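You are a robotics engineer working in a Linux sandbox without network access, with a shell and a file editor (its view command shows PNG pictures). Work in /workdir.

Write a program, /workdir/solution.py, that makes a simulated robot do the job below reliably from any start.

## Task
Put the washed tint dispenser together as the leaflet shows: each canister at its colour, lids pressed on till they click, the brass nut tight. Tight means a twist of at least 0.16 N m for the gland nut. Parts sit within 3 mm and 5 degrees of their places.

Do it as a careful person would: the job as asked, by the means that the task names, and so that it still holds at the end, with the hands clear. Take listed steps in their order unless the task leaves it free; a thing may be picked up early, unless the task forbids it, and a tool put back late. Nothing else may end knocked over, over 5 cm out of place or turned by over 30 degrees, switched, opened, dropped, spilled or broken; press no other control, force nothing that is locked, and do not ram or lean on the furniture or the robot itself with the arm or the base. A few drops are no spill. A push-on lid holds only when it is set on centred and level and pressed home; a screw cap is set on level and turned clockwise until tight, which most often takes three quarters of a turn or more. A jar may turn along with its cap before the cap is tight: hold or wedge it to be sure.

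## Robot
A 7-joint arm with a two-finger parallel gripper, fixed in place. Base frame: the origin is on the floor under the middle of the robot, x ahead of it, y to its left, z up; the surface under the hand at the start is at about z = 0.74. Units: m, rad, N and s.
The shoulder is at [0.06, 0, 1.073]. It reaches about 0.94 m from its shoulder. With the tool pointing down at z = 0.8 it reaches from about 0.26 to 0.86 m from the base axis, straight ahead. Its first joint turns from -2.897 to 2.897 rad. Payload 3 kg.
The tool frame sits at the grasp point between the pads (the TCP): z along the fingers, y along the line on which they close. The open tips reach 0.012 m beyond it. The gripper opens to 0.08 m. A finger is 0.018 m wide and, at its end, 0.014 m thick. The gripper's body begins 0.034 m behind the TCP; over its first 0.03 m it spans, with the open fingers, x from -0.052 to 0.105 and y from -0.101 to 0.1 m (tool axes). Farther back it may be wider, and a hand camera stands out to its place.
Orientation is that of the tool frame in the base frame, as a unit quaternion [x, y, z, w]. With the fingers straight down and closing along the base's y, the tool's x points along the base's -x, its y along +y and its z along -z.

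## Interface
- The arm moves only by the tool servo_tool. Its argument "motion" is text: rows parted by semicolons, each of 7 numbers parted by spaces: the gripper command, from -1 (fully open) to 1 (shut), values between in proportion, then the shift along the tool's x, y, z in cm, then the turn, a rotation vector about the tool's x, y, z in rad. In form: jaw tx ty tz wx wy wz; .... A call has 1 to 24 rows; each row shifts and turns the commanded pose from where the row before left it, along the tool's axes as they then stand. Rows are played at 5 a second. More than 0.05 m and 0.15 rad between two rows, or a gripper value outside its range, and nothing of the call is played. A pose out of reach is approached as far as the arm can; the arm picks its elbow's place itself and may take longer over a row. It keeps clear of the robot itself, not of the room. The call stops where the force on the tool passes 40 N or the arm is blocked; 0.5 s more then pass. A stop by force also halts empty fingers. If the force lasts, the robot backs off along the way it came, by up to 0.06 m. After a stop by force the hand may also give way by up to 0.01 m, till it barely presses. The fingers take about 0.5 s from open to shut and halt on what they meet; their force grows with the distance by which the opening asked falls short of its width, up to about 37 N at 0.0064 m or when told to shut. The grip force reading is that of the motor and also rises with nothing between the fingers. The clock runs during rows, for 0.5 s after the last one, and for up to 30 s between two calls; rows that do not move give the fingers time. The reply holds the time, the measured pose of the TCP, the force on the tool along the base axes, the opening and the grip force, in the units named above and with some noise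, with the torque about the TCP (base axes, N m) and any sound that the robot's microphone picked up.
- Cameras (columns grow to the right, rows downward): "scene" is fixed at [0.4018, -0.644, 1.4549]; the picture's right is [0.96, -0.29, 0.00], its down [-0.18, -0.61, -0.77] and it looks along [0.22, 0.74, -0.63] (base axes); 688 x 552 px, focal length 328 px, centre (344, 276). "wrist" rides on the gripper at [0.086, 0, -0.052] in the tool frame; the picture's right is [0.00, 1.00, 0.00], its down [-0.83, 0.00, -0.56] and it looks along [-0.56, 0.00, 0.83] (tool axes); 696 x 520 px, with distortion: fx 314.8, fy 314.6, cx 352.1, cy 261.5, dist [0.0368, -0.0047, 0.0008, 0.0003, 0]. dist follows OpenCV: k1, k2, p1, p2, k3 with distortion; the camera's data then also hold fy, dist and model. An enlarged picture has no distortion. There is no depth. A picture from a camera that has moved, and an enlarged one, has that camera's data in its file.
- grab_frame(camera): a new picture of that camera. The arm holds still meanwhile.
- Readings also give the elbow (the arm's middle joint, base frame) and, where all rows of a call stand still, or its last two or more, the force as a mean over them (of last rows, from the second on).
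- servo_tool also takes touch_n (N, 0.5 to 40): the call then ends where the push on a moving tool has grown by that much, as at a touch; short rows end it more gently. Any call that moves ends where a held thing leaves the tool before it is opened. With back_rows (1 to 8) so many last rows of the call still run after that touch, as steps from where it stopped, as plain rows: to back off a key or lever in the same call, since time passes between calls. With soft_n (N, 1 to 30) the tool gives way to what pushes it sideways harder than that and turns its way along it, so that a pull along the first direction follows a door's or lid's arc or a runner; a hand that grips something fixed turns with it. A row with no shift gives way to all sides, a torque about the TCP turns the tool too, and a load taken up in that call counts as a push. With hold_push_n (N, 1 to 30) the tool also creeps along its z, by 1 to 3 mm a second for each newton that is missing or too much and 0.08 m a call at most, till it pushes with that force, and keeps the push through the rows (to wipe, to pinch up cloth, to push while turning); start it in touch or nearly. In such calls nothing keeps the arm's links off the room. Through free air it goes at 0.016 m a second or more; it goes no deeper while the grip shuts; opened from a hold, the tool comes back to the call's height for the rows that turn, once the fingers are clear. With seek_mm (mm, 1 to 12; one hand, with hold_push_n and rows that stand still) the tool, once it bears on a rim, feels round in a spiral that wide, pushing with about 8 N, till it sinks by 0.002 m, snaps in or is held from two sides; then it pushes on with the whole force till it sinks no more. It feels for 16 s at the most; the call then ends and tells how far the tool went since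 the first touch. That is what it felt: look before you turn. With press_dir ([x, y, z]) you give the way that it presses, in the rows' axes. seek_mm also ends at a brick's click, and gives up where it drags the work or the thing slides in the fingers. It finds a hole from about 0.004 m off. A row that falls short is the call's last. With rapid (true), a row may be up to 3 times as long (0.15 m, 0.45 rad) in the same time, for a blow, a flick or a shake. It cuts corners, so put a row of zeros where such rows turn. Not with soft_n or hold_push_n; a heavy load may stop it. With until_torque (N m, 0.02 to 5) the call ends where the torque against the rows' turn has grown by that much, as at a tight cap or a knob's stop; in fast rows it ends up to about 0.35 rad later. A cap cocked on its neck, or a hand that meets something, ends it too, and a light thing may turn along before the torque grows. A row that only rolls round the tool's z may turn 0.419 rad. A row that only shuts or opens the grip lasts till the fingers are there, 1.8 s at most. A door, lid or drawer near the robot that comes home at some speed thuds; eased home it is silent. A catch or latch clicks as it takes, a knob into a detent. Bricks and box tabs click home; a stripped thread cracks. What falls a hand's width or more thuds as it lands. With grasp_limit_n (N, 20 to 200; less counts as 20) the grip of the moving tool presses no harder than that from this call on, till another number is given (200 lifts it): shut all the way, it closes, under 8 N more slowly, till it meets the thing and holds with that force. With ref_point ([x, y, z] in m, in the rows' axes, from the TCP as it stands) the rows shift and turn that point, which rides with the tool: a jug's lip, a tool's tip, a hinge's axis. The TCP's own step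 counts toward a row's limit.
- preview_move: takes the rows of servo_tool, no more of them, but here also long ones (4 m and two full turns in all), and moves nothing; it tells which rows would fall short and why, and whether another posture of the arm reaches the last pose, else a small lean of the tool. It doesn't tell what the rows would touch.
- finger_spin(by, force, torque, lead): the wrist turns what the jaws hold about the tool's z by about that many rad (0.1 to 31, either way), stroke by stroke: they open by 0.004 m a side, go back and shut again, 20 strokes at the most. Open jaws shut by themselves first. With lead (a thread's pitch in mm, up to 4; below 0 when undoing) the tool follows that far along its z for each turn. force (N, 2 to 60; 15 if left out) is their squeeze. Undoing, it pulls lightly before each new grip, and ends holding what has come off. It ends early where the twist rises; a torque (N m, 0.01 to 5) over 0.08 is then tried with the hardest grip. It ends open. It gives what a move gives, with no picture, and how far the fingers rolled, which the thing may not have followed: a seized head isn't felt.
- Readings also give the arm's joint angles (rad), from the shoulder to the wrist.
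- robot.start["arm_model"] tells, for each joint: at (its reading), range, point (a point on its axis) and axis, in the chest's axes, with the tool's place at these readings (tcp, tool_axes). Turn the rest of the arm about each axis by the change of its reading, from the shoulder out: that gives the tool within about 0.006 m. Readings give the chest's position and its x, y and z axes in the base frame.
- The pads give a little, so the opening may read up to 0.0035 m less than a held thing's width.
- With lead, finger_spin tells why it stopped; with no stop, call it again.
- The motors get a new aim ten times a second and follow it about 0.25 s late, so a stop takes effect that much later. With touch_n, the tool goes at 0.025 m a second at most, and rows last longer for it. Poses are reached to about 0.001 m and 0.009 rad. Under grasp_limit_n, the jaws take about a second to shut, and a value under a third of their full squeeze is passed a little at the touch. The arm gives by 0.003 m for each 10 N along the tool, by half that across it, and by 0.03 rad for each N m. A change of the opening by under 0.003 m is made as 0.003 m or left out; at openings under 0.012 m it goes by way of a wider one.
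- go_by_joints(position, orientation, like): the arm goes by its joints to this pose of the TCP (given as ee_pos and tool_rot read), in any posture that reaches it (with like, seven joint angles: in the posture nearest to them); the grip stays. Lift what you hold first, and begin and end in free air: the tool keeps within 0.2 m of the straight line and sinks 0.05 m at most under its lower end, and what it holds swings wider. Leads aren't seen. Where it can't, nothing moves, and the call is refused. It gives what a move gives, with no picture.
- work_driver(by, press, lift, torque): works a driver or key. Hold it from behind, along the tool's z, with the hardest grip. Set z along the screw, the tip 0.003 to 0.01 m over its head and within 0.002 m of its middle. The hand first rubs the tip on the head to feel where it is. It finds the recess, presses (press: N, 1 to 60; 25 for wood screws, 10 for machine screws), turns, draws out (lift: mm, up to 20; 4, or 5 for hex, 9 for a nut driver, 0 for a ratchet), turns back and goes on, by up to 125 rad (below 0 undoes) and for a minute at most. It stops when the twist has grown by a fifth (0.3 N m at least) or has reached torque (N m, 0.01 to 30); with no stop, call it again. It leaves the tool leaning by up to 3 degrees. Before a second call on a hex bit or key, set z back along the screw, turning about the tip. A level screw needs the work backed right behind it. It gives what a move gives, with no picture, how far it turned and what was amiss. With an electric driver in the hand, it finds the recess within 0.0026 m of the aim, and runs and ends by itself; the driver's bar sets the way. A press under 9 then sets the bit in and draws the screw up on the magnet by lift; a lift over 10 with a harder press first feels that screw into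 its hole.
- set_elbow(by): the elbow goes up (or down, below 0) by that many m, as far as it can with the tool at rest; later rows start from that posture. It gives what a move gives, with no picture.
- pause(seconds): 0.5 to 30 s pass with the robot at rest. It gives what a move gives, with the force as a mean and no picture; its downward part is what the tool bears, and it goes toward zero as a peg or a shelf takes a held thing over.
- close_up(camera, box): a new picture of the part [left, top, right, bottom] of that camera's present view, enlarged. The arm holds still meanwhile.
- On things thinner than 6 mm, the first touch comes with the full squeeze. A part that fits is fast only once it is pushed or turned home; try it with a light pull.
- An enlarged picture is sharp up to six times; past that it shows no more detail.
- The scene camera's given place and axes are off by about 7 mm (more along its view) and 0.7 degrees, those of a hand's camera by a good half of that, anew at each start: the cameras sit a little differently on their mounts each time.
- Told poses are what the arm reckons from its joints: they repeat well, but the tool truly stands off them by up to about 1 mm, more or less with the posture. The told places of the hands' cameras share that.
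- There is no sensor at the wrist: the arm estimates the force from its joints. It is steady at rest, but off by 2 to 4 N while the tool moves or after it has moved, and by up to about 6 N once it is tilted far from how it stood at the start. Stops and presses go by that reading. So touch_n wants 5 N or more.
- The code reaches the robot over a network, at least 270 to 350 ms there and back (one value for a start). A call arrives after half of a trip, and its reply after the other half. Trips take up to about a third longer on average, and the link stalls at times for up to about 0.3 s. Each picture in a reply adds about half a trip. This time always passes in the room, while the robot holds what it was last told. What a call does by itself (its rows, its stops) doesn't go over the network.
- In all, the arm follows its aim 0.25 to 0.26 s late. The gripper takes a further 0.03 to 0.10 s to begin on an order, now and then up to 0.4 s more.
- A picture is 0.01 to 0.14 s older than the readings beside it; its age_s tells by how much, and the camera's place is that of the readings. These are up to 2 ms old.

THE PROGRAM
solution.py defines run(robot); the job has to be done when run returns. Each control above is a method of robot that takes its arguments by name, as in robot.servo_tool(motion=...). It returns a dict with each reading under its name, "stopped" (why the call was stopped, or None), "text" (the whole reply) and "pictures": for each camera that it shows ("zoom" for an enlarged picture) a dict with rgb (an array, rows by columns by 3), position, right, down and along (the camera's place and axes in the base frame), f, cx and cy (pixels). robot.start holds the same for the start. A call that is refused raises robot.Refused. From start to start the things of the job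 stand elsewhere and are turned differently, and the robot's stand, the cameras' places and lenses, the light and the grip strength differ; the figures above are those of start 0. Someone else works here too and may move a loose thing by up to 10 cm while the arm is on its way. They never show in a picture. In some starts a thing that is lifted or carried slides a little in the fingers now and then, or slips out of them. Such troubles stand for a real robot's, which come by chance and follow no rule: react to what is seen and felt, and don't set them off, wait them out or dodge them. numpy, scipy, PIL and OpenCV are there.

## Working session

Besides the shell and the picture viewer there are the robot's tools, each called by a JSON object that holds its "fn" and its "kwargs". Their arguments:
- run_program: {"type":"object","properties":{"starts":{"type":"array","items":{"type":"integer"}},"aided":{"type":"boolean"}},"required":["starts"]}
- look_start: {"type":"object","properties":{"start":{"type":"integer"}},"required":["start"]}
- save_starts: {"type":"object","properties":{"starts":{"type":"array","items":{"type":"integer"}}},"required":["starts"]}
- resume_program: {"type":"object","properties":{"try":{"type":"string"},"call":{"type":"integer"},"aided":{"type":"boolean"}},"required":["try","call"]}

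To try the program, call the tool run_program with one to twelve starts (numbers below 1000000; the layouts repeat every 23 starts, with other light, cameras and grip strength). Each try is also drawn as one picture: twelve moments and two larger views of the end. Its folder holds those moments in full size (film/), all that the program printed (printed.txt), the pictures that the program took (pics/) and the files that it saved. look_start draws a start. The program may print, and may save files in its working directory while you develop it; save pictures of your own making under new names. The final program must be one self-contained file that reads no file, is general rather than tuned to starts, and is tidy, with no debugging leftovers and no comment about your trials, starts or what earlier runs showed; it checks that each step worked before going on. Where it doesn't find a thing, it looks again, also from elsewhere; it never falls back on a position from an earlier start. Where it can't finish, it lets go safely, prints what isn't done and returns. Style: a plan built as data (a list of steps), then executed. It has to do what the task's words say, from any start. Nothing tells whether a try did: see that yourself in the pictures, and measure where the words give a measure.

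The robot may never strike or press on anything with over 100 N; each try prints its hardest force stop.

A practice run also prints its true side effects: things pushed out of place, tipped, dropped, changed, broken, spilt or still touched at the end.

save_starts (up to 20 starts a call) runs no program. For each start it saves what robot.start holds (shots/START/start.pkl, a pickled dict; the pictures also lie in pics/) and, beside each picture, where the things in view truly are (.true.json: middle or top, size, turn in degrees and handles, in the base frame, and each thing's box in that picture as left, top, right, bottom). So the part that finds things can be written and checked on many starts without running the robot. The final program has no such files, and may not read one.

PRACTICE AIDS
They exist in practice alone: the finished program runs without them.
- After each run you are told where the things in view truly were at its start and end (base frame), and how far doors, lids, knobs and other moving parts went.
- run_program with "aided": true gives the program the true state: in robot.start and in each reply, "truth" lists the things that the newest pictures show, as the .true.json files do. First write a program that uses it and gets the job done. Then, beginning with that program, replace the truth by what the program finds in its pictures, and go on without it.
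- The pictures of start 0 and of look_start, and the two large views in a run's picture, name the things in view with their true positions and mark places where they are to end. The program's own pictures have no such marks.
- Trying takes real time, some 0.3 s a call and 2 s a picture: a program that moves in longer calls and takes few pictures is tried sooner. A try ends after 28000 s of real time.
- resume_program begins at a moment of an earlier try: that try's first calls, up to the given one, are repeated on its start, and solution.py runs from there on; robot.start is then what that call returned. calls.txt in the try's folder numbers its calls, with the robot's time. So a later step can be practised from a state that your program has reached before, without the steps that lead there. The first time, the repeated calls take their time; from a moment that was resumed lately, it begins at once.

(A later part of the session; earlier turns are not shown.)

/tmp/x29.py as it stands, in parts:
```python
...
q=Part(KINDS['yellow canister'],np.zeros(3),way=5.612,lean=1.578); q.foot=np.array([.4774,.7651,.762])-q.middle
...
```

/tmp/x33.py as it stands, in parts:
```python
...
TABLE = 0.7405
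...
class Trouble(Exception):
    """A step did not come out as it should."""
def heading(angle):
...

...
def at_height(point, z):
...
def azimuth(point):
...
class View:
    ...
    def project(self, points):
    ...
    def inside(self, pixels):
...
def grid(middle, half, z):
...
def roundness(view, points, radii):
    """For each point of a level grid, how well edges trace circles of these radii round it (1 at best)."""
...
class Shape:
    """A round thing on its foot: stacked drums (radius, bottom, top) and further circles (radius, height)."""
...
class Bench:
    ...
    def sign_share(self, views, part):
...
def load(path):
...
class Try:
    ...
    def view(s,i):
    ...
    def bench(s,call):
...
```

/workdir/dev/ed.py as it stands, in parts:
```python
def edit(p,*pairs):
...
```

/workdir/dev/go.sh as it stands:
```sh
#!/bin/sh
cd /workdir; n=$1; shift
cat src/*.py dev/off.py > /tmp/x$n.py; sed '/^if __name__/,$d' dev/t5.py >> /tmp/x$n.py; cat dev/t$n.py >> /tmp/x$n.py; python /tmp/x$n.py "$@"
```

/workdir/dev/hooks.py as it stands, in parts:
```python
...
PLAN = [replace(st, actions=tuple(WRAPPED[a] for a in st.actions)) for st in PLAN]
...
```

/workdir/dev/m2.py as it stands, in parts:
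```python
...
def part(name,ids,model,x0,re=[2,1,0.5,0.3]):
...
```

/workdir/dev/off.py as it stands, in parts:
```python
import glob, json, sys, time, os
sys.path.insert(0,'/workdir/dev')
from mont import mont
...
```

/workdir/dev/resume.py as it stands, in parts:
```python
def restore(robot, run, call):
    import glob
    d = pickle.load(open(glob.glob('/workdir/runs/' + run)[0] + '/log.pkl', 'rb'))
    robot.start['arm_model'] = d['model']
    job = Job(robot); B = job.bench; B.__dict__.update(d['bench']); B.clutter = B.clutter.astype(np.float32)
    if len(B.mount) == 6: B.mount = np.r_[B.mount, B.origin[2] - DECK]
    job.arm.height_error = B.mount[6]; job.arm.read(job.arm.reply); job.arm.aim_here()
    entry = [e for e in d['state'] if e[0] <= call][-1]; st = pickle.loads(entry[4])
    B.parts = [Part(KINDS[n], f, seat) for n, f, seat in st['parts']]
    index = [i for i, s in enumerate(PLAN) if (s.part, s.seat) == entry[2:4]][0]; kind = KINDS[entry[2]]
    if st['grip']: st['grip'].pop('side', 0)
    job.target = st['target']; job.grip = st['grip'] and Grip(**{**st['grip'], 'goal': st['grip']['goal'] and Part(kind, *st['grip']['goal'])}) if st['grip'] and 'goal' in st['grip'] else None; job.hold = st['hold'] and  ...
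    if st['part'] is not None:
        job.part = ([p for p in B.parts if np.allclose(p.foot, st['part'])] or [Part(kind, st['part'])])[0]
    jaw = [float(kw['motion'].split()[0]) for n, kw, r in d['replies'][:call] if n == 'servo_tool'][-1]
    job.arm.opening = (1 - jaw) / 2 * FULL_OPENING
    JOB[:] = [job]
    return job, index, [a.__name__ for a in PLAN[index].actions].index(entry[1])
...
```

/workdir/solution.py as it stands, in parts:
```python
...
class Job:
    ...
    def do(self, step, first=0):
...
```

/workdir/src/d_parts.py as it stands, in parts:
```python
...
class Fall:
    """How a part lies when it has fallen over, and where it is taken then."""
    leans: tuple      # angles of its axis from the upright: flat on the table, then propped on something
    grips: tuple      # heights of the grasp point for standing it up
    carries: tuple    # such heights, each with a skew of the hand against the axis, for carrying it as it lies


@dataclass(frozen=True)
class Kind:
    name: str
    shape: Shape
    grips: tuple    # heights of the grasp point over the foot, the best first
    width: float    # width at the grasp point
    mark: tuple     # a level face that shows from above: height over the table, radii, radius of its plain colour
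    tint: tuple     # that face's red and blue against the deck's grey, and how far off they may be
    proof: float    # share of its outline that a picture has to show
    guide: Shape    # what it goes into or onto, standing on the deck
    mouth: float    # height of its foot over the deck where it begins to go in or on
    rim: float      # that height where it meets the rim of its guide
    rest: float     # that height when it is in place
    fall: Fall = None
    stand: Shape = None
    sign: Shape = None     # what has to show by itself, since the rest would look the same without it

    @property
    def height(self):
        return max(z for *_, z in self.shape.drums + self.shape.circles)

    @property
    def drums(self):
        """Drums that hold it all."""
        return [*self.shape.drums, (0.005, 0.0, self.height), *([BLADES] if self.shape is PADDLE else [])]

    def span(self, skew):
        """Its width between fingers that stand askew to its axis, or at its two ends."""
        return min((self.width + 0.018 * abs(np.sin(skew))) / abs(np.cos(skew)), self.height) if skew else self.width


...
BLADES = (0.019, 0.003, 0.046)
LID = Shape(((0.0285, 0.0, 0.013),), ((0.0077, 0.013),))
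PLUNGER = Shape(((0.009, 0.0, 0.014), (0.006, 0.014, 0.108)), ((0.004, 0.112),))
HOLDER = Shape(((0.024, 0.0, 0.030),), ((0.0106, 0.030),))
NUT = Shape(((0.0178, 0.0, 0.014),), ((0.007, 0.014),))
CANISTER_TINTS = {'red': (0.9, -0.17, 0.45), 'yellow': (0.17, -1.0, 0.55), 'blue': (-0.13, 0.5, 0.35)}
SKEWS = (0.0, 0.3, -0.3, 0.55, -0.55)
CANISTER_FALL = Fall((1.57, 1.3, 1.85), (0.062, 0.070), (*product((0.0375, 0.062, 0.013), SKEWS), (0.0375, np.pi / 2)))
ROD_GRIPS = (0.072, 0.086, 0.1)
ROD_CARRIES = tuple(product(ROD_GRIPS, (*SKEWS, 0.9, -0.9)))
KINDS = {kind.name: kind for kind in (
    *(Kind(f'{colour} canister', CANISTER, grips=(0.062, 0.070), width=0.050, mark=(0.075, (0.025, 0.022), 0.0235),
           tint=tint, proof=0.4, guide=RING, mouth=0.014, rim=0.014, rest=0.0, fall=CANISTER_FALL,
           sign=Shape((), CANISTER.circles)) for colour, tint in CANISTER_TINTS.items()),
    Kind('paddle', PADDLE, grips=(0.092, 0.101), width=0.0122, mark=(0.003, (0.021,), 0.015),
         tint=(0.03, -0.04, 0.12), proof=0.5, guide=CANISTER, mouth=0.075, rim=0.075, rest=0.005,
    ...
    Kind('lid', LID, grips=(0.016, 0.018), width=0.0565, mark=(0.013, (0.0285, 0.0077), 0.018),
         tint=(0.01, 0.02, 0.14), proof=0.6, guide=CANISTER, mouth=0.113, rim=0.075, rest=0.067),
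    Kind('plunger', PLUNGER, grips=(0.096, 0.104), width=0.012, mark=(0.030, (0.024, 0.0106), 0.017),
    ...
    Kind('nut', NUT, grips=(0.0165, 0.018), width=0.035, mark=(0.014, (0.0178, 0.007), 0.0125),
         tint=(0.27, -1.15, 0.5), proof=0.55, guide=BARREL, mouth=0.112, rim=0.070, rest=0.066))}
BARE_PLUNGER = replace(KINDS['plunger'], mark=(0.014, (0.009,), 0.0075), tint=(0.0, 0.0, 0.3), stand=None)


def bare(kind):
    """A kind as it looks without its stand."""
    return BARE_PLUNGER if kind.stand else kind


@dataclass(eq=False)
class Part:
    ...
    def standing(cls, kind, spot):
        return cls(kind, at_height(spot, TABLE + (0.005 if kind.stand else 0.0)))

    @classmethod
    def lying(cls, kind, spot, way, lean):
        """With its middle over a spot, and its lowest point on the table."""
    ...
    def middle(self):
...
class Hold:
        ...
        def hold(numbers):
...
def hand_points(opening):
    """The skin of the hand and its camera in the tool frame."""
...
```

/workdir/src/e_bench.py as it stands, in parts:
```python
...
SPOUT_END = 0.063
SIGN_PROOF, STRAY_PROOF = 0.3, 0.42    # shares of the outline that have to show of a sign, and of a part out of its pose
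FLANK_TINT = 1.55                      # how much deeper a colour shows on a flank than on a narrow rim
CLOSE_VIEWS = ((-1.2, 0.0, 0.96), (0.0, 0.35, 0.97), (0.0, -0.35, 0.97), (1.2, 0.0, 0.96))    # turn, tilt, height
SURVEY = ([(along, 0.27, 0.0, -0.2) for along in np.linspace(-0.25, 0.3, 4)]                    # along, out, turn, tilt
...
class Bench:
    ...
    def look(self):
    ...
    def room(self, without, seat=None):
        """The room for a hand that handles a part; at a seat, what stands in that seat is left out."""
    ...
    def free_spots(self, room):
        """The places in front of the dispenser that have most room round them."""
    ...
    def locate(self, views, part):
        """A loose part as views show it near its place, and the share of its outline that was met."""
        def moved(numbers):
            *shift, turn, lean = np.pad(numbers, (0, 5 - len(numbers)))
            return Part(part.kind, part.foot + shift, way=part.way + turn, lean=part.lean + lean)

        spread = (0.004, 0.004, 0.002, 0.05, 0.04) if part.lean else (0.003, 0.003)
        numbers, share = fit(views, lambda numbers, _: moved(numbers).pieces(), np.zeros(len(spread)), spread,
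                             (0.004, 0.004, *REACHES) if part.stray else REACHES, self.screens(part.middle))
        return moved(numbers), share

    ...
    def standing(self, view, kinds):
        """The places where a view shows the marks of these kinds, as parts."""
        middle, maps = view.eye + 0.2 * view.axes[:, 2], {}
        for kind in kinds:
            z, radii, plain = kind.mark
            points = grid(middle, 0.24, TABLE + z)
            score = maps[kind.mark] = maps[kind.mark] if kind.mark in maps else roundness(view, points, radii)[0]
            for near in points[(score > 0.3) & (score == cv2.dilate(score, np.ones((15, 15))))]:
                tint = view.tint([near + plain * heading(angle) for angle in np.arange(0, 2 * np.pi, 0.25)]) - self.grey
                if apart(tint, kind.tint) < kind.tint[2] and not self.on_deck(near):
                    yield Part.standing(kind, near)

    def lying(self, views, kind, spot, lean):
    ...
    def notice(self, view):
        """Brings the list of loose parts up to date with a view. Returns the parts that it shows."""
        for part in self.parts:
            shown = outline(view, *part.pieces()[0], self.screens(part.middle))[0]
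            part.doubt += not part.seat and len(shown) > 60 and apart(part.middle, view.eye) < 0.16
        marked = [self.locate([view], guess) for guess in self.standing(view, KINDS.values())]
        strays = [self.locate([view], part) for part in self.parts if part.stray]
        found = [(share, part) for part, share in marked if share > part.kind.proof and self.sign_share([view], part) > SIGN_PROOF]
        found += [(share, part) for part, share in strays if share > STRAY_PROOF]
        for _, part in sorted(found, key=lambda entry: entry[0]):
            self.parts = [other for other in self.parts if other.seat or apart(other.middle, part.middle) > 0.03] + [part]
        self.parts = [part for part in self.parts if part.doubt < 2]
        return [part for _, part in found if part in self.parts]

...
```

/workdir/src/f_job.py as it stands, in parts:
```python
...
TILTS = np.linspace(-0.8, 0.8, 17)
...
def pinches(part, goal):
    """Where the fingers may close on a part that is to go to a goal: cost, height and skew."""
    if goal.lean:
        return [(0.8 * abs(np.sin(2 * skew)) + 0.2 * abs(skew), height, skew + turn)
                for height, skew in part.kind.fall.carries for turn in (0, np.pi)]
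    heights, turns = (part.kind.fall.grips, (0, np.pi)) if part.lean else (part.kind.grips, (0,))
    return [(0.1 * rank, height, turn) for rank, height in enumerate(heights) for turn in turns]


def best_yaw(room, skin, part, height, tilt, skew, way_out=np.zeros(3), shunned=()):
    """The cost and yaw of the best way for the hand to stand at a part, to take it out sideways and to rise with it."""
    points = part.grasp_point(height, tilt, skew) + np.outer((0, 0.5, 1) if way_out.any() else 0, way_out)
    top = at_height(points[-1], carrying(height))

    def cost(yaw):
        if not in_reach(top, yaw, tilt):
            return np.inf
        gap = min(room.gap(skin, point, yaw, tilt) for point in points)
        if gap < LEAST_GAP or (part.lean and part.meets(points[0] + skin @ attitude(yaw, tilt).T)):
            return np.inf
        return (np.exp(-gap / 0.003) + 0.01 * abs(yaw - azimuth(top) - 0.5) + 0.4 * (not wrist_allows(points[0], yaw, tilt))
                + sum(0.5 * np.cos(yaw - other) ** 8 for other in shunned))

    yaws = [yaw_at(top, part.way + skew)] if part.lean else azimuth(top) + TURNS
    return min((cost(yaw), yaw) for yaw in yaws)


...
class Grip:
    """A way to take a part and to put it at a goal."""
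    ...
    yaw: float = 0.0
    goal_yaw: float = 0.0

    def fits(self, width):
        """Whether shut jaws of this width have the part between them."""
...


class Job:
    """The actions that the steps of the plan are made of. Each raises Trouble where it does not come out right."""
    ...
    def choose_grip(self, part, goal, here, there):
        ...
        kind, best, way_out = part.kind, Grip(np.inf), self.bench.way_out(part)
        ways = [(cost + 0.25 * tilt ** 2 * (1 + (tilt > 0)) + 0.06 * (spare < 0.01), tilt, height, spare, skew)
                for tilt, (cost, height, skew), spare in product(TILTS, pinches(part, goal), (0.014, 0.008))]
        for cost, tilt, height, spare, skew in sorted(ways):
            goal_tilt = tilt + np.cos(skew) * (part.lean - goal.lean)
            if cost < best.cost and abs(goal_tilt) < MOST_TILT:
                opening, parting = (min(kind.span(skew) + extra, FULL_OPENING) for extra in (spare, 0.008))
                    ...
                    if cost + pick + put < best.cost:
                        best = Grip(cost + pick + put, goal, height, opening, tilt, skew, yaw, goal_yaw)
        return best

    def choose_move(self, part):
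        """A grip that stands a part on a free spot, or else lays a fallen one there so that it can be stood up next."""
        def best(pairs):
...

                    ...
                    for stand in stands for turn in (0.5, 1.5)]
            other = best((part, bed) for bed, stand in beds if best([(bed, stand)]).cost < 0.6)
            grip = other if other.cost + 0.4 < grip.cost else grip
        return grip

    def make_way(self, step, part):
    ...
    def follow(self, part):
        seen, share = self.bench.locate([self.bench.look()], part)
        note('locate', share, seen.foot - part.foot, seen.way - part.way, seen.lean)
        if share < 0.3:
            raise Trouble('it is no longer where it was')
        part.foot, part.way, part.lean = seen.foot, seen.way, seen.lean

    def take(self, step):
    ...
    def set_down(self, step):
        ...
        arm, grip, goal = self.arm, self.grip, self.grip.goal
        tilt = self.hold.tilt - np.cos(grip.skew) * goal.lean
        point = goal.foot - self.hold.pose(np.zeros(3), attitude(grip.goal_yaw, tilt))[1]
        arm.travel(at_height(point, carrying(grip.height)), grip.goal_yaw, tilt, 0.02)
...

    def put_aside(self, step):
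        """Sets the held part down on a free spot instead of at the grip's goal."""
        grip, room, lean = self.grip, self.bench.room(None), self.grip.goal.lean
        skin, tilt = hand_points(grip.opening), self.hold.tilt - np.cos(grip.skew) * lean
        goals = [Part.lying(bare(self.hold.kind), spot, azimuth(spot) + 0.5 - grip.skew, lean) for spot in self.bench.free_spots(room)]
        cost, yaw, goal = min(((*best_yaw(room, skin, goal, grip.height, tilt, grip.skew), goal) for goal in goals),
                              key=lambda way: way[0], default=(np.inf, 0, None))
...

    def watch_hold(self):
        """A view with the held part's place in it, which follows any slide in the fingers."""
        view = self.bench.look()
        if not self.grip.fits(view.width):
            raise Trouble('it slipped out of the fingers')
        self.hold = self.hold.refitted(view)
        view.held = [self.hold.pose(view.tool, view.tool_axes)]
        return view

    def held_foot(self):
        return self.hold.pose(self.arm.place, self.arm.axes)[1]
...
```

```bash
cd /workdir && cp -r src dev/src_043 && cat > /tmp/e.py <<'EOF'
import sys; sys.path.insert(0,'/workdir/dev')
from ed import *
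edit('src/d_parts.py',
("""    carries: tuple    # such heights, each with a skew of the hand against the axis, for carrying it as it lies
""","""    carries: tuple    # such heights, each with a skew of the hand against the axis, for carrying it as it lies
    slacks: tuple = (0.0,)    # by how much it may be set down short of a full quarter turn, to settle by itself
"""),
("""    sign: Shape = None     # what has to show by itself, since the rest would look the same without it
""","""    sign: Shape = None    # what has to show by itself, since the rest would look the same without it
    upturned: bool = False
"""),
("""        return min((self.width + 0.018 * abs(np.sin(skew))) / abs(np.cos(skew)), self.height) if skew else self.width
""","""        return min((self.width + 0.018 * abs(np.sin(skew))) / abs(np.cos(skew)), max(self.height, self.width))
"""),
("((0.0077, 0.013),))","((0.0077, 0.013), (0.0256, 0.0)))"),
("((0.007, 0.014),))","((0.007, 0.014), (0.0146, 0.0)))"),
("""CANISTER_FALL = Fall((1.57, 1.3, 1.85), (0.062, 0.070), (*product((0.0375, 0.062, 0.013), SKEWS), (0.0375, np.pi / 2)))
""","""CANISTER_FALL = Fall((1.57, 1.3, 1.85), (0.062, 0.070), (*product((0.0375, 0.062, 0.013), SKEWS), (0.0375, np.pi / 2)))
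DISC_FALL = Fall((1.57,), (0.0165,), ((0.007, 0.0),), slacks=(0.0, 0.05, 0.1, 0.15, 0.2))
"""),
("rim=0.075, rest=0.067),","rim=0.075, rest=0.067, fall=DISC_FALL),"),
("rim=0.070, rest=0.066))}","rim=0.070, rest=0.066, fall=DISC_FALL))}"),
('''tint=(0.0, 0.0, 0.3), stand=None)


def bare(kind):
    """A kind as it looks without its stand."""
    return BARE_PLUNGER if kind.stand else kind
''','''tint=(0.0, 0.0, 0.3), stand=None)
UPTURNED = (replace(KINDS['lid'], mark=(0.013, (0.0285, 0.0256), 0.018), sign=Shape((), LID.circles), upturned=True),
            replace(KINDS['nut'], mark=(0.014, (0.0178, 0.0146), 0.0125), sign=Shape((), NUT.circles), upturned=True))


def bare(kind):
    """A kind as it looks without its stand, and the right way up."""
    return BARE_PLUNGER if kind.shape is PLUNGER else KINDS[kind.name]
'''),
("""        return cls(kind, at_height(spot, TABLE + (0.005 if kind.stand else 0.0)))
""","""        if kind.upturned:
            return cls.lying(kind, spot, 0.0, np.pi)
        return cls(kind, at_height(spot, TABLE + (0.005 if kind.stand else 0.0)))
"""),
("""    @property
    def stray(self):
        return not self.seat and (self.lean != 0 or self.kind is BARE_PLUNGER)
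""","""    @property
    def on_side(self):
        return 0 != self.lean != np.pi

    @property
    def stray(self):
        return not self.seat and (self.on_side or self.kind is BARE_PLUNGER)
"""))
edit('src/e_bench.py',
("0.05, 0.04) if part.lean else","0.05, 0.04) if part.on_side else"),
("for guess in self.standing(view, KINDS.values())]","for guess in self.standing(view, (*KINDS.values(), *UPTURNED))]"),
("for _, part in sorted(found, key=lambda entry: entry[0]):","for _, part in sorted(found, key=lambda entry: (entry[1].kind.upturned, entry[0])):"))
edit('src/f_job.py',
("""        return [(0.8 * abs(np.sin(2 * skew)) + 0.2 * abs(skew), height, skew + turn)
                for height, skew in part.kind.fall.carries for turn in (0, np.pi)]
""","""        carries = part.kind.fall.carries
        return [(0.8 * abs(np.sin(2 * skew)) + 0.2 * abs(skew) + 10 * abs(height - carries[0][0]), height, skew + turn)
                for height, skew in carries for turn in (0, np.pi)]
"""),
("part.way + skew)] if part.lean else","part.way + skew)] if part.on_side else"),
("""    goal_yaw: float = 0.0
""","""    goal_yaw: float = 0.0
    dip: float = 0.0     # at the goal, by how much the hand tilts less than with the part upright
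"""),
("""        ways = [(cost + 0.25 * tilt ** 2 * (1 + (tilt > 0)) + 0.06 * (spare < 0.01), tilt, height, spare, skew)
                for tilt, (cost, height, skew), spare in product(TILTS, pinches(part, goal), (0.014, 0.008))]
        for cost, tilt, height, spare, skew in sorted(ways):
            goal_tilt = tilt + np.cos(skew) * (part.lean - goal.lean)
""","""        slacks = kind.fall.slacks if part.lean > goal.lean + 1 else (0.0,)
        ways = [(cost + 0.25 * tilt ** 2 * (1 + (tilt > 0)) + 0.06 * (spare < 0.01) + slack, tilt, height, spare, skew, slack)
                for tilt, (cost, height, skew), spare, slack in product(TILTS, pinches(part, goal), (0.014, 0.008), slacks)]
        for cost, tilt, height, spare, skew, slack in sorted(ways):
            dip = np.cos(skew) * (goal.lean + slack)
            goal_tilt = tilt + np.cos(skew) * part.lean - dip
"""),
("tilt, skew, yaw, goal_yaw)\n","tilt, skew, yaw, goal_yaw, dip)\n"),
("""            other = best((part, bed) for bed, stand in beds if best([(bed, stand)]).cost < 0.6)
            grip = other if other.cost + 0.4 < grip.cost else grip
        return grip
""","""            other = best((part, bed) for bed, stand in beds if best([(bed, stand)]).cost < 0.7)
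            grip = other if other.cost + 0.4 < grip.cost else grip
        if part.kind.upturned and grip.cost > 1.2:
            other = best((part, Part.standing(part.kind, stand.foot)) for stand in stands)
            grip = other if other.cost + 0.8 < grip.cost else grip
        return grip
"""),
("""        tilt = self.hold.tilt - np.cos(grip.skew) * goal.lean
""","""        tilt = self.hold.tilt - grip.dip
"""),
("""        grip, room, lean = self.grip, self.bench.room(None), self.grip.goal.lean
        skin, tilt = hand_points(grip.opening), self.hold.tilt - np.cos(grip.skew) * lean
        goals = [Part.lying(bare(self.hold.kind), spot, azimuth(spot) + 0.5 - grip.skew, lean) for spot in self.bench.free_spots(room)]
""","""        grip, room = self.grip, self.bench.room(None)
        kind, skin, tilt = grip.goal.kind, hand_points(grip.opening), self.hold.tilt - grip.dip
        goals = [Part.lying(bare(kind) if kind.stand else kind, spot, azimuth(spot) + 0.5 - grip.skew, grip.goal.lean)
                 for spot in self.bench.free_spots(room)]
"""),
("""        seen, share = self.bench.locate([self.bench.look()], part)
        note('locate', share, seen.foot - part.foot, seen.way - part.way, seen.lean)
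        if share < 0.3:
            raise Trouble('it is no longer where it was')
        part.foot, part.way, part.lean = seen.foot, seen.way, seen.lean
""","""        view = self.bench.look()
        seen, share = self.bench.locate([view], part)
        note('locate', share, seen.foot - part.foot, seen.way - part.way, seen.lean)
        if share > 0.3:
            part.foot, part.way, part.lean = seen.foot, seen.way, seen.lean
        elif view.inside(view.project(part.middle)):
            raise Trouble('it is no longer where it was')
"""))
EOF
python /tmp/e.py && ./build.sh
cat > dev/t34.py <<'EOF'
def note(*a): pass
for run,name,call,frames in (('043_start36','lid',800,(720,724,736,791,872)),('042_start26','nut',1295,(1224,1265,1295))):
    T=Try(run)
    for f in frames:
        B,_=T.bench(call); B.parts=[p for p in B.parts if p.seat or p.kind.name!=name]; t=time.time()
        v=T.view(f-1); print(f,[(p.kind.name,p.kind.upturned,p.middle.round(4)) for p in B.notice(v)],'%.1fs'%(time.time()-t))
    class R: start=pickle.load(open('shots/0/start.pkl','rb'))
    J=Job(R); J.bench=B
    p=[p for p in B.parts if p.kind.upturned][0]
    for k in range(3):
        t=time.time(); g=J.choose_move(p); print('  cost %.2f tilt %.2f skew %.2f dip %.2f h %.4f turn %.2f %.2f'%(g.cost,g.tilt,g.skew,g.dip,g.height,g.yaw-azimuth(p.foot),g.goal_yaw-azimuth(g.goal.foot)),'goal tilt %.2f'%(g.tilt+np.cos(g.skew)*p.lean-g.dip),g.goal.middle,g.goal.lean,'%.1fs'%(time.time()-t))
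        B.parts.remove(p); p=g.goal; B.parts.append(p)
        if not p.lean: break
EOF
dev/go.sh 34
```

```text
1487 solution.py
720 [('lid', False, array([0.7192, 0.2512, 0.747 ])), ('nut', False, array([0.4643, 0.0759, 0.7475])), ('lid', True, array([0.7378, 0.1425, 0.747 ]))] 0.4s
724 [('nut', False, array([0.4645, 0.0765, 0.7475])), ('lid', True, array([0.737 , 0.1428, 0.747 ]))] 0.4s
736 [('lid', False, array([0.7195, 0.2513, 0.747 ])), ('lid', False, array([0.7347, 0.144 , 0.747 ]))] 0.3s
791 [('lid', True, array([0.7374, 0.1426, 0.747 ]))] 0.3s
872 [] 0.3sTraceback (most recent call last):
  File "/tmp/x34.py", line 1511, in <module>
    p=[p for p in B.parts if p.kind.upturned][0]
      ~~~~~~~~~~~~~~~~~~~~~~~~~~~~~~~~~~~~~~~^^^
IndexError: list index out of range
```

```bash
cd /workdir && cat > dev/t35.py <<'EOF'
def note(*a): pass
T=Try('043_start36'); B,_=T.bench(800); B.parts=[p for p in B.parts if p.seat]
for f in (736,791,800,806,872,941,1022):
    v=T.view(f-1)
    for kind in (KINDS['lid'],UPTURNED[0]):
        z,radii,plain=kind.mark; pts=grid(np.array([0.7375,0.1425]),0.06,TABLE+z); sc=roundness(v,pts,radii)[0]; c=np.unravel_index(sc.argmax(),sc.shape)
        g=Part.standing(kind,pts[c]); p,sh=B.locate([v],g)
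        print(f,kind.upturned,'%.2f'%sc.max(),pts[c].round(4),'->',p.middle.round(4),'share %.2f sign %.2f'%(sh,B.sign_share([v],p)),[q.middle.round(4) for q in B.standing(v,[kind])])
EOF
dev/go.sh 35
```

```text
736 False 0.87 [0.7345 0.144  0.7535] -> [0.7347 0.1441 0.747 ] share 0.64 sign 0.65 [array([0.7204, 0.2515, 0.747 ]), array([0.7339, 0.1435, 0.747 ])]
736 True 0.88 [0.7345 0.144  0.7535] -> [0.7344 0.1441 0.747 ] share 0.56 sign 0.51 [array([0.7189, 0.2515, 0.747 ]), array([0.7339, 0.1435, 0.747 ])]
791 False 0.89 [0.7345 0.141  0.7535] -> [0.7347 0.1423 0.747 ] share 0.50 sign 0.53 [array([0.7331, 0.142 , 0.747 ])]
791 True 0.88 [0.736  0.1425 0.7535] -> [0.7374 0.1426 0.747 ] share 0.69 sign 0.55 [array([0.7361, 0.142 , 0.747 ]), array([ 0.9236, -0.014 ,  0.747 ])]
800 False 0.90 [0.7345 0.1455 0.7535] -> [0.735  0.1443 0.747 ] share 0.55 sign 0.54 [array([0.7342, 0.1445, 0.747 ])]
800 True 0.88 [0.736  0.144  0.7535] -> [0.7348 0.1444 0.747 ] share 0.55 sign 0.54 [array([0.7357, 0.1445, 0.747 ])]
806 False 0.87 [0.7345 0.141  0.7535] -> [0.7352 0.1426 0.747 ] share 0.55 sign 0.53 [array([0.7338, 0.1417, 0.747 ])]
806 True 0.89 [0.736  0.1425 0.7535] -> [0.735  0.1421 0.747 ] share 0.40 sign 0.32 [array([ 0.6918, -0.0773,  0.747 ]), array([0.7353, 0.1417, 0.747 ]), array([ 0.9258, -0.0173,  0.747 ])]
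872 False 0.90 [0.7345 0.141  0.7535] -> [0.7351 0.1421 0.747 ] share 0.56 sign 0.56 [array([ 0.5597, -0.1001,  0.747 ]), array([0.7337, 0.1414, 0.747 ])]
872 True 0.89 [0.736  0.1425 0.7535] -> [0.7377 0.1424 0.747 ] share 0.70 sign 0.59 [array([ 0.5537, -0.0821,  0.747 ]), array([ 0.5732, -0.0881,  0.747 ]), array([ 0.6692, -0.0881,  0.747 ]), array([ 0.6887, -0.0821,  0.747 ]), array([0.7352, 0.1414, 0.747 ]), array([ 0.9227, -0.0236,  0.747 ])]
941 False 0.89 [0.7345 0.141  0.7535] -> [0.7351 0.1423 0.747 ] share 0.55 sign 0.54 [array([0.7343, 0.1408, 0.747 ])]
941 True 0.89 [0.736  0.1425 0.7535] -> [0.7375 0.1424 0.747 ] share 0.64 sign 0.58 [array([ 0.6923, -0.0782,  0.747 ]), array([0.7358, 0.1423, 0.747 ]), array([ 0.9233, -0.0182,  0.747 ])]
1022 False 0.90 [0.7345 0.1425 0.7535] -> [0.7352 0.1424 0.747 ] share 0.55 sign 0.51 [array([0.7337, 0.1414, 0.747 ])]
1022 True 0.89 [0.736  0.1425 0.7535] -> [0.7352 0.1417 0.747 ] share 0.45 sign 0.38 [array([ 0.6917, -0.0791,  0.747 ]), array([0.7367, 0.1429, 0.747 ]), array([ 0.9242, -0.0221,  0.747 ])]
```

```bash
cd /workdir && cat > dev/t36.py <<'EOF'
from multiprocessing import Pool
def both(B,v,name,spot):
    out=[]
    for kind in (KINDS[name],[k for k in UPTURNED if k.name==name][0]):
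        z,radii,plain=kind.mark; pts=grid(np.array(spot),0.05,TABLE+z); sc=roundness(v,pts,radii)[0]*(np.hypot(*(pts[...,:2]-spot[:2]).T).T<0.008); c=np.unravel_index(sc.argmax(),sc.shape)
        F=[B.locate([v],Part.standing(kind,pts[c]+d)) for d in [0]+[0.002*heading(a) for a in np.arange(0,6.2,np.pi/3)]]
        p,sh=max(F,key=lambda e:e[1]); out+=[sh,B.sign_share([v],p),max(B.sign_share([v],q) for q,s in F)]
    return out
def one(run):
    T=Try(run); out=[]
    for (c,act,name,seat,st) in T.S:
        if act=='take' and name in('lid','nut') and st['part'] is not None:
            B,_=T.bench(c); i=max(i for i in T.frames if i<c); v=T.view(i)
            out.append((name,run,i+1,*both(B,v,name,st['part'])))
    return out
runs=[os.path.basename(r) for r in sorted(glob.glob('/workdir/runs/0[34]*')) if os.path.exists(r+'/log.pkl')]
with Pool(2) as P: R=sum(P.map(one,runs),[])
for name in('lid','nut'):
    X=[r for r in R if r[0]==name]; print(name,len(X))
    for r in sorted(X,key=lambda r:r[3]-r[6])[:5]+sorted(X,key=lambda r:-r[7])[:4]: print('  ',r[:3],np.round(r[3:],2))
for run,name,spot,fr in (('043_start36','lid',(0.7375,0.1425),(720,724,736,791,800,803,806,872,941,1022,1133,1247)),('042_start26','nut',(0.5869,0.4004),(1224,1227,1237,1246,1252,1262,1265,1295))):
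    T=Try(run); B,_=T.bench(fr[-1]); B.parts=[p for p in B.parts if p.seat]
    for f in fr: print(name,f,np.round(both(B,T.view(f-1),name,np.array(spot)),2))
EOF
time dev/go.sh 36
```

```text
multiprocessing.pool.RemoteTraceback: 
"""
Traceback (most recent call last):
  File "/tmp/x36.py", line 1512, in one
    T=Try(run); out=[]
  File "/tmp/x36.py", line 1474, in __init__
    if len(s.b['mount'])==6: s.b['mount']=np.r_[s.b['mount'],s.b['origin'][2]-DECK]
           ~~~^^^^^^^^^
TypeError: 'NoneType' object is not subscriptable
"""

The above exception was the direct cause of the following exception:

Traceback (most recent call last):
  File "/tmp/x36.py", line 1519, in <module>
    with Pool(2) as P: R=sum(P.map(one,runs),[])
                             ~~~~~^^^^^^^^^^
TypeError: 'NoneType' object is not subscriptable

real	0m8.814s
user	0m16.438s
sys	0m0.235s
```

```bash
cd /workdir && sed -i 's/^    T=Try(run); out=\[\]$/    out=[]\n    try: T=Try(run)\n    except Exception: return out/' dev/t36.py && time dev/go.sh 36
```

```text
lid 111
   ('lid', '030_start9', 383) [0.69 0.69 0.7  0.44 0.01 0.34]
   ('lid', '030_start9', 425) [0.74 0.71 0.73 0.45 0.   0.3 ]
   ('lid', '030_start9', 468) [0.75 0.76 0.76 0.46 0.34 0.34]
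   ('lid', '032_start7', 453) [0.81 0.81 0.82 0.5  0.   0.35]
   ('lid', '030_start15', 417) [0.88 0.88 0.88 0.56 0.02 0.38]
   ('lid', '035_start25', 322) [0.85 0.85 0.85 0.44 0.36 0.38]
   ('lid', '030_start9', 468) [0.75 0.76 0.76 0.46 0.34 0.34]
   ('lid', '043_start35', 444) [0.94 0.94 0.94 0.59 0.06 0.36]
   ('lid', '033_start3', 208) [0.9  0.89 0.89 0.55 0.03 0.37]
nut 32
   ('nut', '042_start26', 1295) [0.82 0.82 0.82 0.83 0.65 0.65]
   ('nut', '030_start9', 552) [0.75 0.75 0.75 0.59 0.03 0.38]
   ('nut', '035_start31', 530) [0.8  0.78 0.79 0.62 0.03 0.27]
   ('nut', '036_start23', 541) [0.8  0.8  0.8  0.61 0.   0.33]
   ('nut', '032_start21', 526) [0.79 0.76 0.8  0.59 0.01 0.34]
   ('nut', '042_start26', 1295) [0.82 0.82 0.82 0.83 0.65 0.65]
   ('nut', '043_start35', 544) [0.94 0.93 0.93 0.65 0.11 0.3 ]
   ('nut', '033_start1', 287) [0.86 0.85 0.86 0.59 0.1  0.33]
   ('nut', '030_start3', 501) [0.89 0.89 0.89 0.62 0.05 0.28]
lid 720 [0.48 0.49 0.49 0.64 0.51 0.51]
lid 724 [0.34 0.36 0.36 0.95 0.92 0.92]
lid 736 [0.67 0.64 0.67 0.56 0.49 0.51]
lid 791 [0.64 0.65 0.65 0.7  0.56 0.56]
lid 800 [0.57 0.56 0.58 0.68 0.76 0.76]
lid 803 [0.67 0.68 0.68 0.64 0.62 0.62]
lid 806 [0.62 0.62 0.62 0.69 0.56 0.56]
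lid 872 [0.58 0.56 0.57 0.71 0.63 0.63]
lid 941 [0.62 0.62 0.62 0.72 0.63 0.63]
lid 1022 [0.59 0.55 0.55 0.67 0.57 0.57]
lid 1133 [0.56 0.53 0.53 0.7  0.67 0.67]
lid 1247 [0.62 0.63 0.63 0.69 0.58 0.58]
nut 1224 [0.74 0.73 0.74 0.78 0.7  0.7 ]
nut 1227 [0.8  0.8  0.8  0.81 0.59 0.61]
nut 1237 [0.78 0.78 0.78 0.89 0.8  0.8 ]
nut 1246 [0.8  0.8  0.8  0.86 0.71 0.71]
nut 1252 [0.46 0.48 0.48 0.94 0.92 0.92]
nut 1262 [0.8  0.8  0.8  0.82 0.63 0.64]
nut 1265 [0.32 0.32 0.32 0.95 0.92 0.92]
nut 1295 [0.81 0.81 0.81 0.83 0.63 0.65]
real	0m11.240s
user	0m19.179s
sys	0m0.295s
```

```bash
cd /workdir && cat > /tmp/e.py <<'EOF'
import sys; sys.path.insert(0,'/workdir/dev')
from ed import *
edit('src/d_parts.py',
("""    upturned: bool = False
""","""    sign_proof: float = 0.3
    upturned: bool = False
"""),
("""UPTURNED = (replace(KINDS['lid'], mark=(0.013, (0.0285, 0.0256), 0.018), sign=Shape((), LID.circles), upturned=True),
            replace(KINDS['nut'], mark=(0.014, (0.0178, 0.0146), 0.0125), sign=Shape((), NUT.circles), upturned=True))
""","""UPTURNED = [replace(KINDS[name], mark=mark, proof=0.55, sign=Shape((), KINDS[name].shape.circles), sign_proof=0.45, upturned=True)
            for name, mark in (('lid', (0.013, (0.0285, 0.0256), 0.018)), ('nut', (0.014, (0.0178, 0.0146), 0.0125)))]
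"""))
edit('src/e_bench.py',
("""SIGN_PROOF, STRAY_PROOF = 0.3, 0.42    # shares of the outline that have to show of a sign, and of a part out of its pose
FLANK_TINT = 1.55                      # how much deeper a colour shows on a flank than on a narrow rim
""","""STRAY_PROOF = 0.42    # share of the outline that has to show of a part out of its pose
FLANK_TINT = 1.55     # how much deeper a colour shows on a flank than on a narrow rim
"""),
("""                    yield Part.standing(kind, near)
""","""                    nudges = [0.002 * heading(angle) for angle in range(6) if kind.upturned]    # its two rims are easily mixed up
                    yield from (Part.standing(kind, near + nudge) for nudge in (0, *nudges))
"""),
("""        found = [(share, part) for part, share in marked if share > part.kind.proof and self.sign_share([view], part) > SIGN_PROOF]
""","""        found = [(share, part) for part, share in marked
                 if share > part.kind.proof and self.sign_share([view], part) > part.kind.sign_proof]
"""))
EOF
python /tmp/e.py && ./build.sh && dev/go.sh 34; ls dev/t1*.py dev/t2*.py | xargs grep -l digest
```

```text
1490 solution.py
720 [('lid', False, array([0.7192, 0.2512, 0.747 ])), ('nut', False, array([0.4643, 0.0759, 0.7475])), ('lid', True, array([0.7378, 0.1425, 0.747 ]))] 0.6s
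724 [('nut', False, array([0.4645, 0.0765, 0.7475])), ('lid', True, array([0.7371, 0.1428, 0.747 ]))] 0.8s
736 [('lid', False, array([0.7195, 0.2513, 0.747 ])), ('lid', True, array([0.7344, 0.1442, 0.747 ]))] 0.3s
791 [('lid', True, array([0.7375, 0.1426, 0.747 ]))] 0.3s
872 [('lid', True, array([0.7378, 0.1424, 0.747 ]))] 0.4s
  cost 0.29 tilt -0.80 skew 0.00 dip 1.67 h 0.0070 turn 1.18 1.51 goal tilt 0.67 [0.4359 0.2858 0.769 ] 1.57 9.6s
  cost 0.39 tilt -0.80 skew 0.00 dip 0.20 h 0.0165 turn 1.51 1.31 goal tilt 0.57 [0.4359 0.3858 0.747 ] 0.0 2.4s
1224 [('nut', True, array([0.5875, 0.4007, 0.7475]))] 0.5s
1265 [] 0.4s
1295 [('nut', True, array([0.5871, 0.4005, 0.7475]))] 0.4s
  cost 0.37 tilt 0.50 skew 3.14 dip -1.72 h 0.0070 turn 0.65 -1.62 goal tilt -0.92 [0.3378 0.2496 0.7583] 1.57 11.3s
  cost 0.39 tilt -0.80 skew 0.00 dip 0.20 h 0.0165 turn 1.52 1.18 goal tilt 0.57 [0.3732 0.2849 0.7475] 0.0 1.7s
dev/t16.py
```

```bash
cd /workdir && cat > dev/r5.py <<'EOF'
def _run(robot):
    job, index, first = restore(robot, '043_start36', 788)
    job.target = None
    for step in PLAN[index:]: job.do(step)
EOF
sed -i "s/    if st\['grip'\]: st\['grip'\].pop('side', 0)/    if st['grip']: st['grip'].pop('side', 0)/" dev/resume.py; cat src/*.py dev/hooks.py dev/resume.py dev/r5.py > solution.py; sed -n 785,792p runs/043_start36/calls.txt | cut -c1-120
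```

```text
785 1417.2 s pause
786 1417.5 s grab_frame
787 1418.7 s servo_tool
788 1419.9 s servo_tool
789 1421.7 s servo_tool
790 1423.0 s pause
791 1423.4 s grab_frame
792 1426.6 s servo_tool
```

{"fn": "resume_program", "kwargs": {"try": "043_start36", "call": 788}}

```text
start 36: the program ran to its end; ended at 2187 s after 370 calls; force stops 0; side effects: none; picture: runs/044_start36/film.png
truly, at the start (base frame, m): red tint canister middle [0.823, -0.027, 0.777], turned -109.0 degrees; stirring paddle middle [0.323, 0.006, 0.794], turned 31.0 degrees; yellow tint canister middle [0.806, -0.188, 0.777], turned -71.0 degrees; stirring paddle middle [0.429, 0.305, 0.794], turned -60.0 degrees; blue tint canister middle [0.762, 0.075, 0.777], turned -161.0 degrees; stirring paddle middle [0.415, 0.047, 0.794], turned 120.0 degrees; pump plunger middle [0.438, 0.16, 0.801], turned -159.0 degrees; canister lid middle [0.72, 0.251, 0.746], turned -14.0 degrees; canister lid middle [0.74, 0.162, 0.746], turned -4.0 degrees; canister lid middle [0.643, 0.13, 0.746], turned 101.0 degrees; gland nut middle [0.476, 0.086, 0.747], turned -180.0 degrees; light switch rocker middle [0.15, -0.334, 1.193], turned to 7.0 degrees (shut -7.0, open 7.0); leaflet middle [0.514, -0.217, 0.873], turned 172.0 degrees
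truly, at the end (base frame, m): red tint canister middle [0.662, -0.014, 0.822], turned -86.0 degrees; stirring paddle middle [0.588, -0.013, 0.844], turned 35.0 degrees; yellow tint canister middle [0.587, -0.014, 0.822], turned -102.0 degrees; stirring paddle middle [0.511, -0.016, 0.844], turned -100.0 degrees; blue tint canister middle [0.512, -0.016, 0.822], turned -146.0 degrees; stirring paddle middle [0.661, -0.015, 0.844], turned 173.0 degrees; pump plunger middle [0.438, -0.015, 0.841], turned 174.0 degrees; canister lid middle [0.587, -0.014, 0.858], turned -36.0 degrees; canister lid middle [0.512, -0.016, 0.858], turned -153.0 degrees; canister lid middle [0.662, -0.014, 0.858], turned 65.0 degrees; gland nut middle [0.438, -0.015, 0.852], turned 75.0 degrees; leaflet middle [0.514, -0.217, 0.873], turned 172.0 degrees; plunger holder middle [0.438, 0.16, 0.755], turned -159.0 degrees
truly, parts that move: light switch rocker turns from -7 (shut) to 7 (open) degrees: 7 at the start, 7 to 7 on the way, 7 at the end
lid (blue seat): it slipped out of the fingers
lid (blue seat): it is no longer where it was
```

```bash
cd /workdir && grep -v " stray " runs/044_start36/log.txt | head -50 | cut -c1-200
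```

```text
0 ===== lid blue
3 move lid [737.8 142.5 747.0] 0.0000 3.142 0.286 0.0000 -0.800 0.0070
8 locate 0.981 [0.3 -0.5 0.0] 0.0000 3.142
13 locate 1.000 [-0.0 -0.3 0.0] 0.0000 3.142
16 gripped 0.0562 <0.6 -0.3 3.9 t2.346>
25 set down [435.9 285.8 769.0] 2.150 1.570 [-0.0 -0.5 0.3] [0.6, -2.8, 2.6] [0.387, 0.494, 0.082, 2.306, 1.047, 0.749, -2.627]
36 move lid [416.9 315.6 747.0] 0.0000 3.142 0.280 0.0000 -0.800 0.0070
40 locate 0.906 [0.6 -0.4 0.0] 0.0000 3.142
45 locate 1.000 [0.1 -0.3 0.0] 0.0000 3.142
48 gripped 0.0556 <-0.2 -0.2 4.2 t2.344>
56 set down [435.9 285.8 769.0] 2.150 1.570 [-0.2 -1.5 0.8] [-0.3, -1.8, 2.0] [0.372, 0.494, 0.098, 2.309, 1.045, 0.738, -2.618]
64 move lid [420.9 309.8 747.0] 0.0000 3.142 0.281 0.0000 -0.800 0.0070
68 locate 0.393 [0.3 0.4 0.0] 0.0000 3.142
73 locate 0.443 [-0.2 -0.1 0.0] 0.0000 3.142
76 gripped 0.0559 <0.4 -0.4 3.9 t2.342>
77 HEARD thud
77 TROUBLE it slipped out of the fingers [420.3 310.3 952.3]
84 ===== lid blue
87 move lid [423.0 318.6 747.0] 0.0000 3.142 0.280 0.0000 -0.800 0.0070
91 locate 0.925 [0.6 -0.4 0.0] 0.0000 3.142
96 locate 1.000 [-0.2 -0.5 0.0] 0.0000 3.142
99 gripped 0.0559 <0.4 -0.1 4.1 t2.343>
107 set down [435.9 285.8 769.0] 2.150 1.570 [0.9 -0.7 0.4] [0.6, -3.9, 5.1] [0.337, 0.497, 0.129, 2.306, 1.025, 0.733, -2.615]
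115 move lid [438.3 283.1 768.8] 2.176 1.586 0.754 3.142 0.600 0.0165
121 locate 0.292 [3.0 1.7 0.5] -0.0808 1.595
121 TROUBLE it is no longer where it was [432.9 291.2 950.3]
129 ===== lid blue
132 move lid [439.3 283.5 768.8] 2.173 1.577 0.388 0 -0.800 0.0165
137 locate 0.669 [0.0 -0.8 0.1] -0.0006 1.558
142 locate 0.590 [6.0 3.5 1.0] 0.0096 1.536
145 gripped 0.0559 <0.4 -0.8 -17.7 t0.741>
148 watch 0.0559 <-0.1 -1.0 -17.5 t0.744> 0.575 [0.58, 0.58, 0.58, 0.66, 0.62, 0.67]
154 set down [435.9 385.8 747.0] 0.0000 0.0000 [-0.1 -1.1 -0.2] [-0.1, -1.5, 3.6] [0.6, 0.593, 0.129, 2.164, 1.056, 0.546, -2.361]
161 grip [432.9 387.4 740.5] cost 0.01 h0.016 o0.071 t0.0 turn 0.5 0.5
165 locate 0.859 [0.2 -0.3 0.0] 0.0000 0.0000
170 locate 0.987 [0.0 -0.4 0.0] 0.0000 0.0000
173 gripped 0.0564 <0.0 -1.0 -16.0 t-0.002>
176 watch 0.0564 <0.2 0.0 -16.5 t-0.004> 0.993 [0.99, 0.99, 0.34, 0.18, 0.37, 0.33]
180 watch 0.0564 <-0.1 0.0 -16.2 t-0.000> 0.964 [0.96, 0.33, 0.25, 0.24, 0.37, 0.32]
180 target 0.802 [-0.3 -0.9 -0.2]
183 watch 0.0564 <0.2 0.4 -16.3 t-0.001> 0.978 [0.98, 0.32, 0.33, 0.27, 0.41, 0.39]
183 target 0.806 [0.0 0.2 0.0]
186 miss 3 [-0.2 0.0 -115.6]
197 miss 9 [-0.4 0.4 -76.8]
198 lower True 0.0001 [-0.1 0.2 -67.1] [-0.4, -1.8, 4.1]
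204 HEARD snap
205 press 18 thudsnap [1.7 -0.6 -0.6] [-1.9, 0.4, 6.4] None
209 sits 0.853 [0.9 0.1 -0.3]
211 ===== plunger barrel
214 grip [436.7 160.1 745.5] cost 0.01 h0.096 o0.026 t0.0 turn 0.5 0.5
```

```bash
cd /workdir && python dev/pic.py '044_start36' 200,0,500,420,12 115 121 132 137 142 148 68 73
```

```text
(no output)
```

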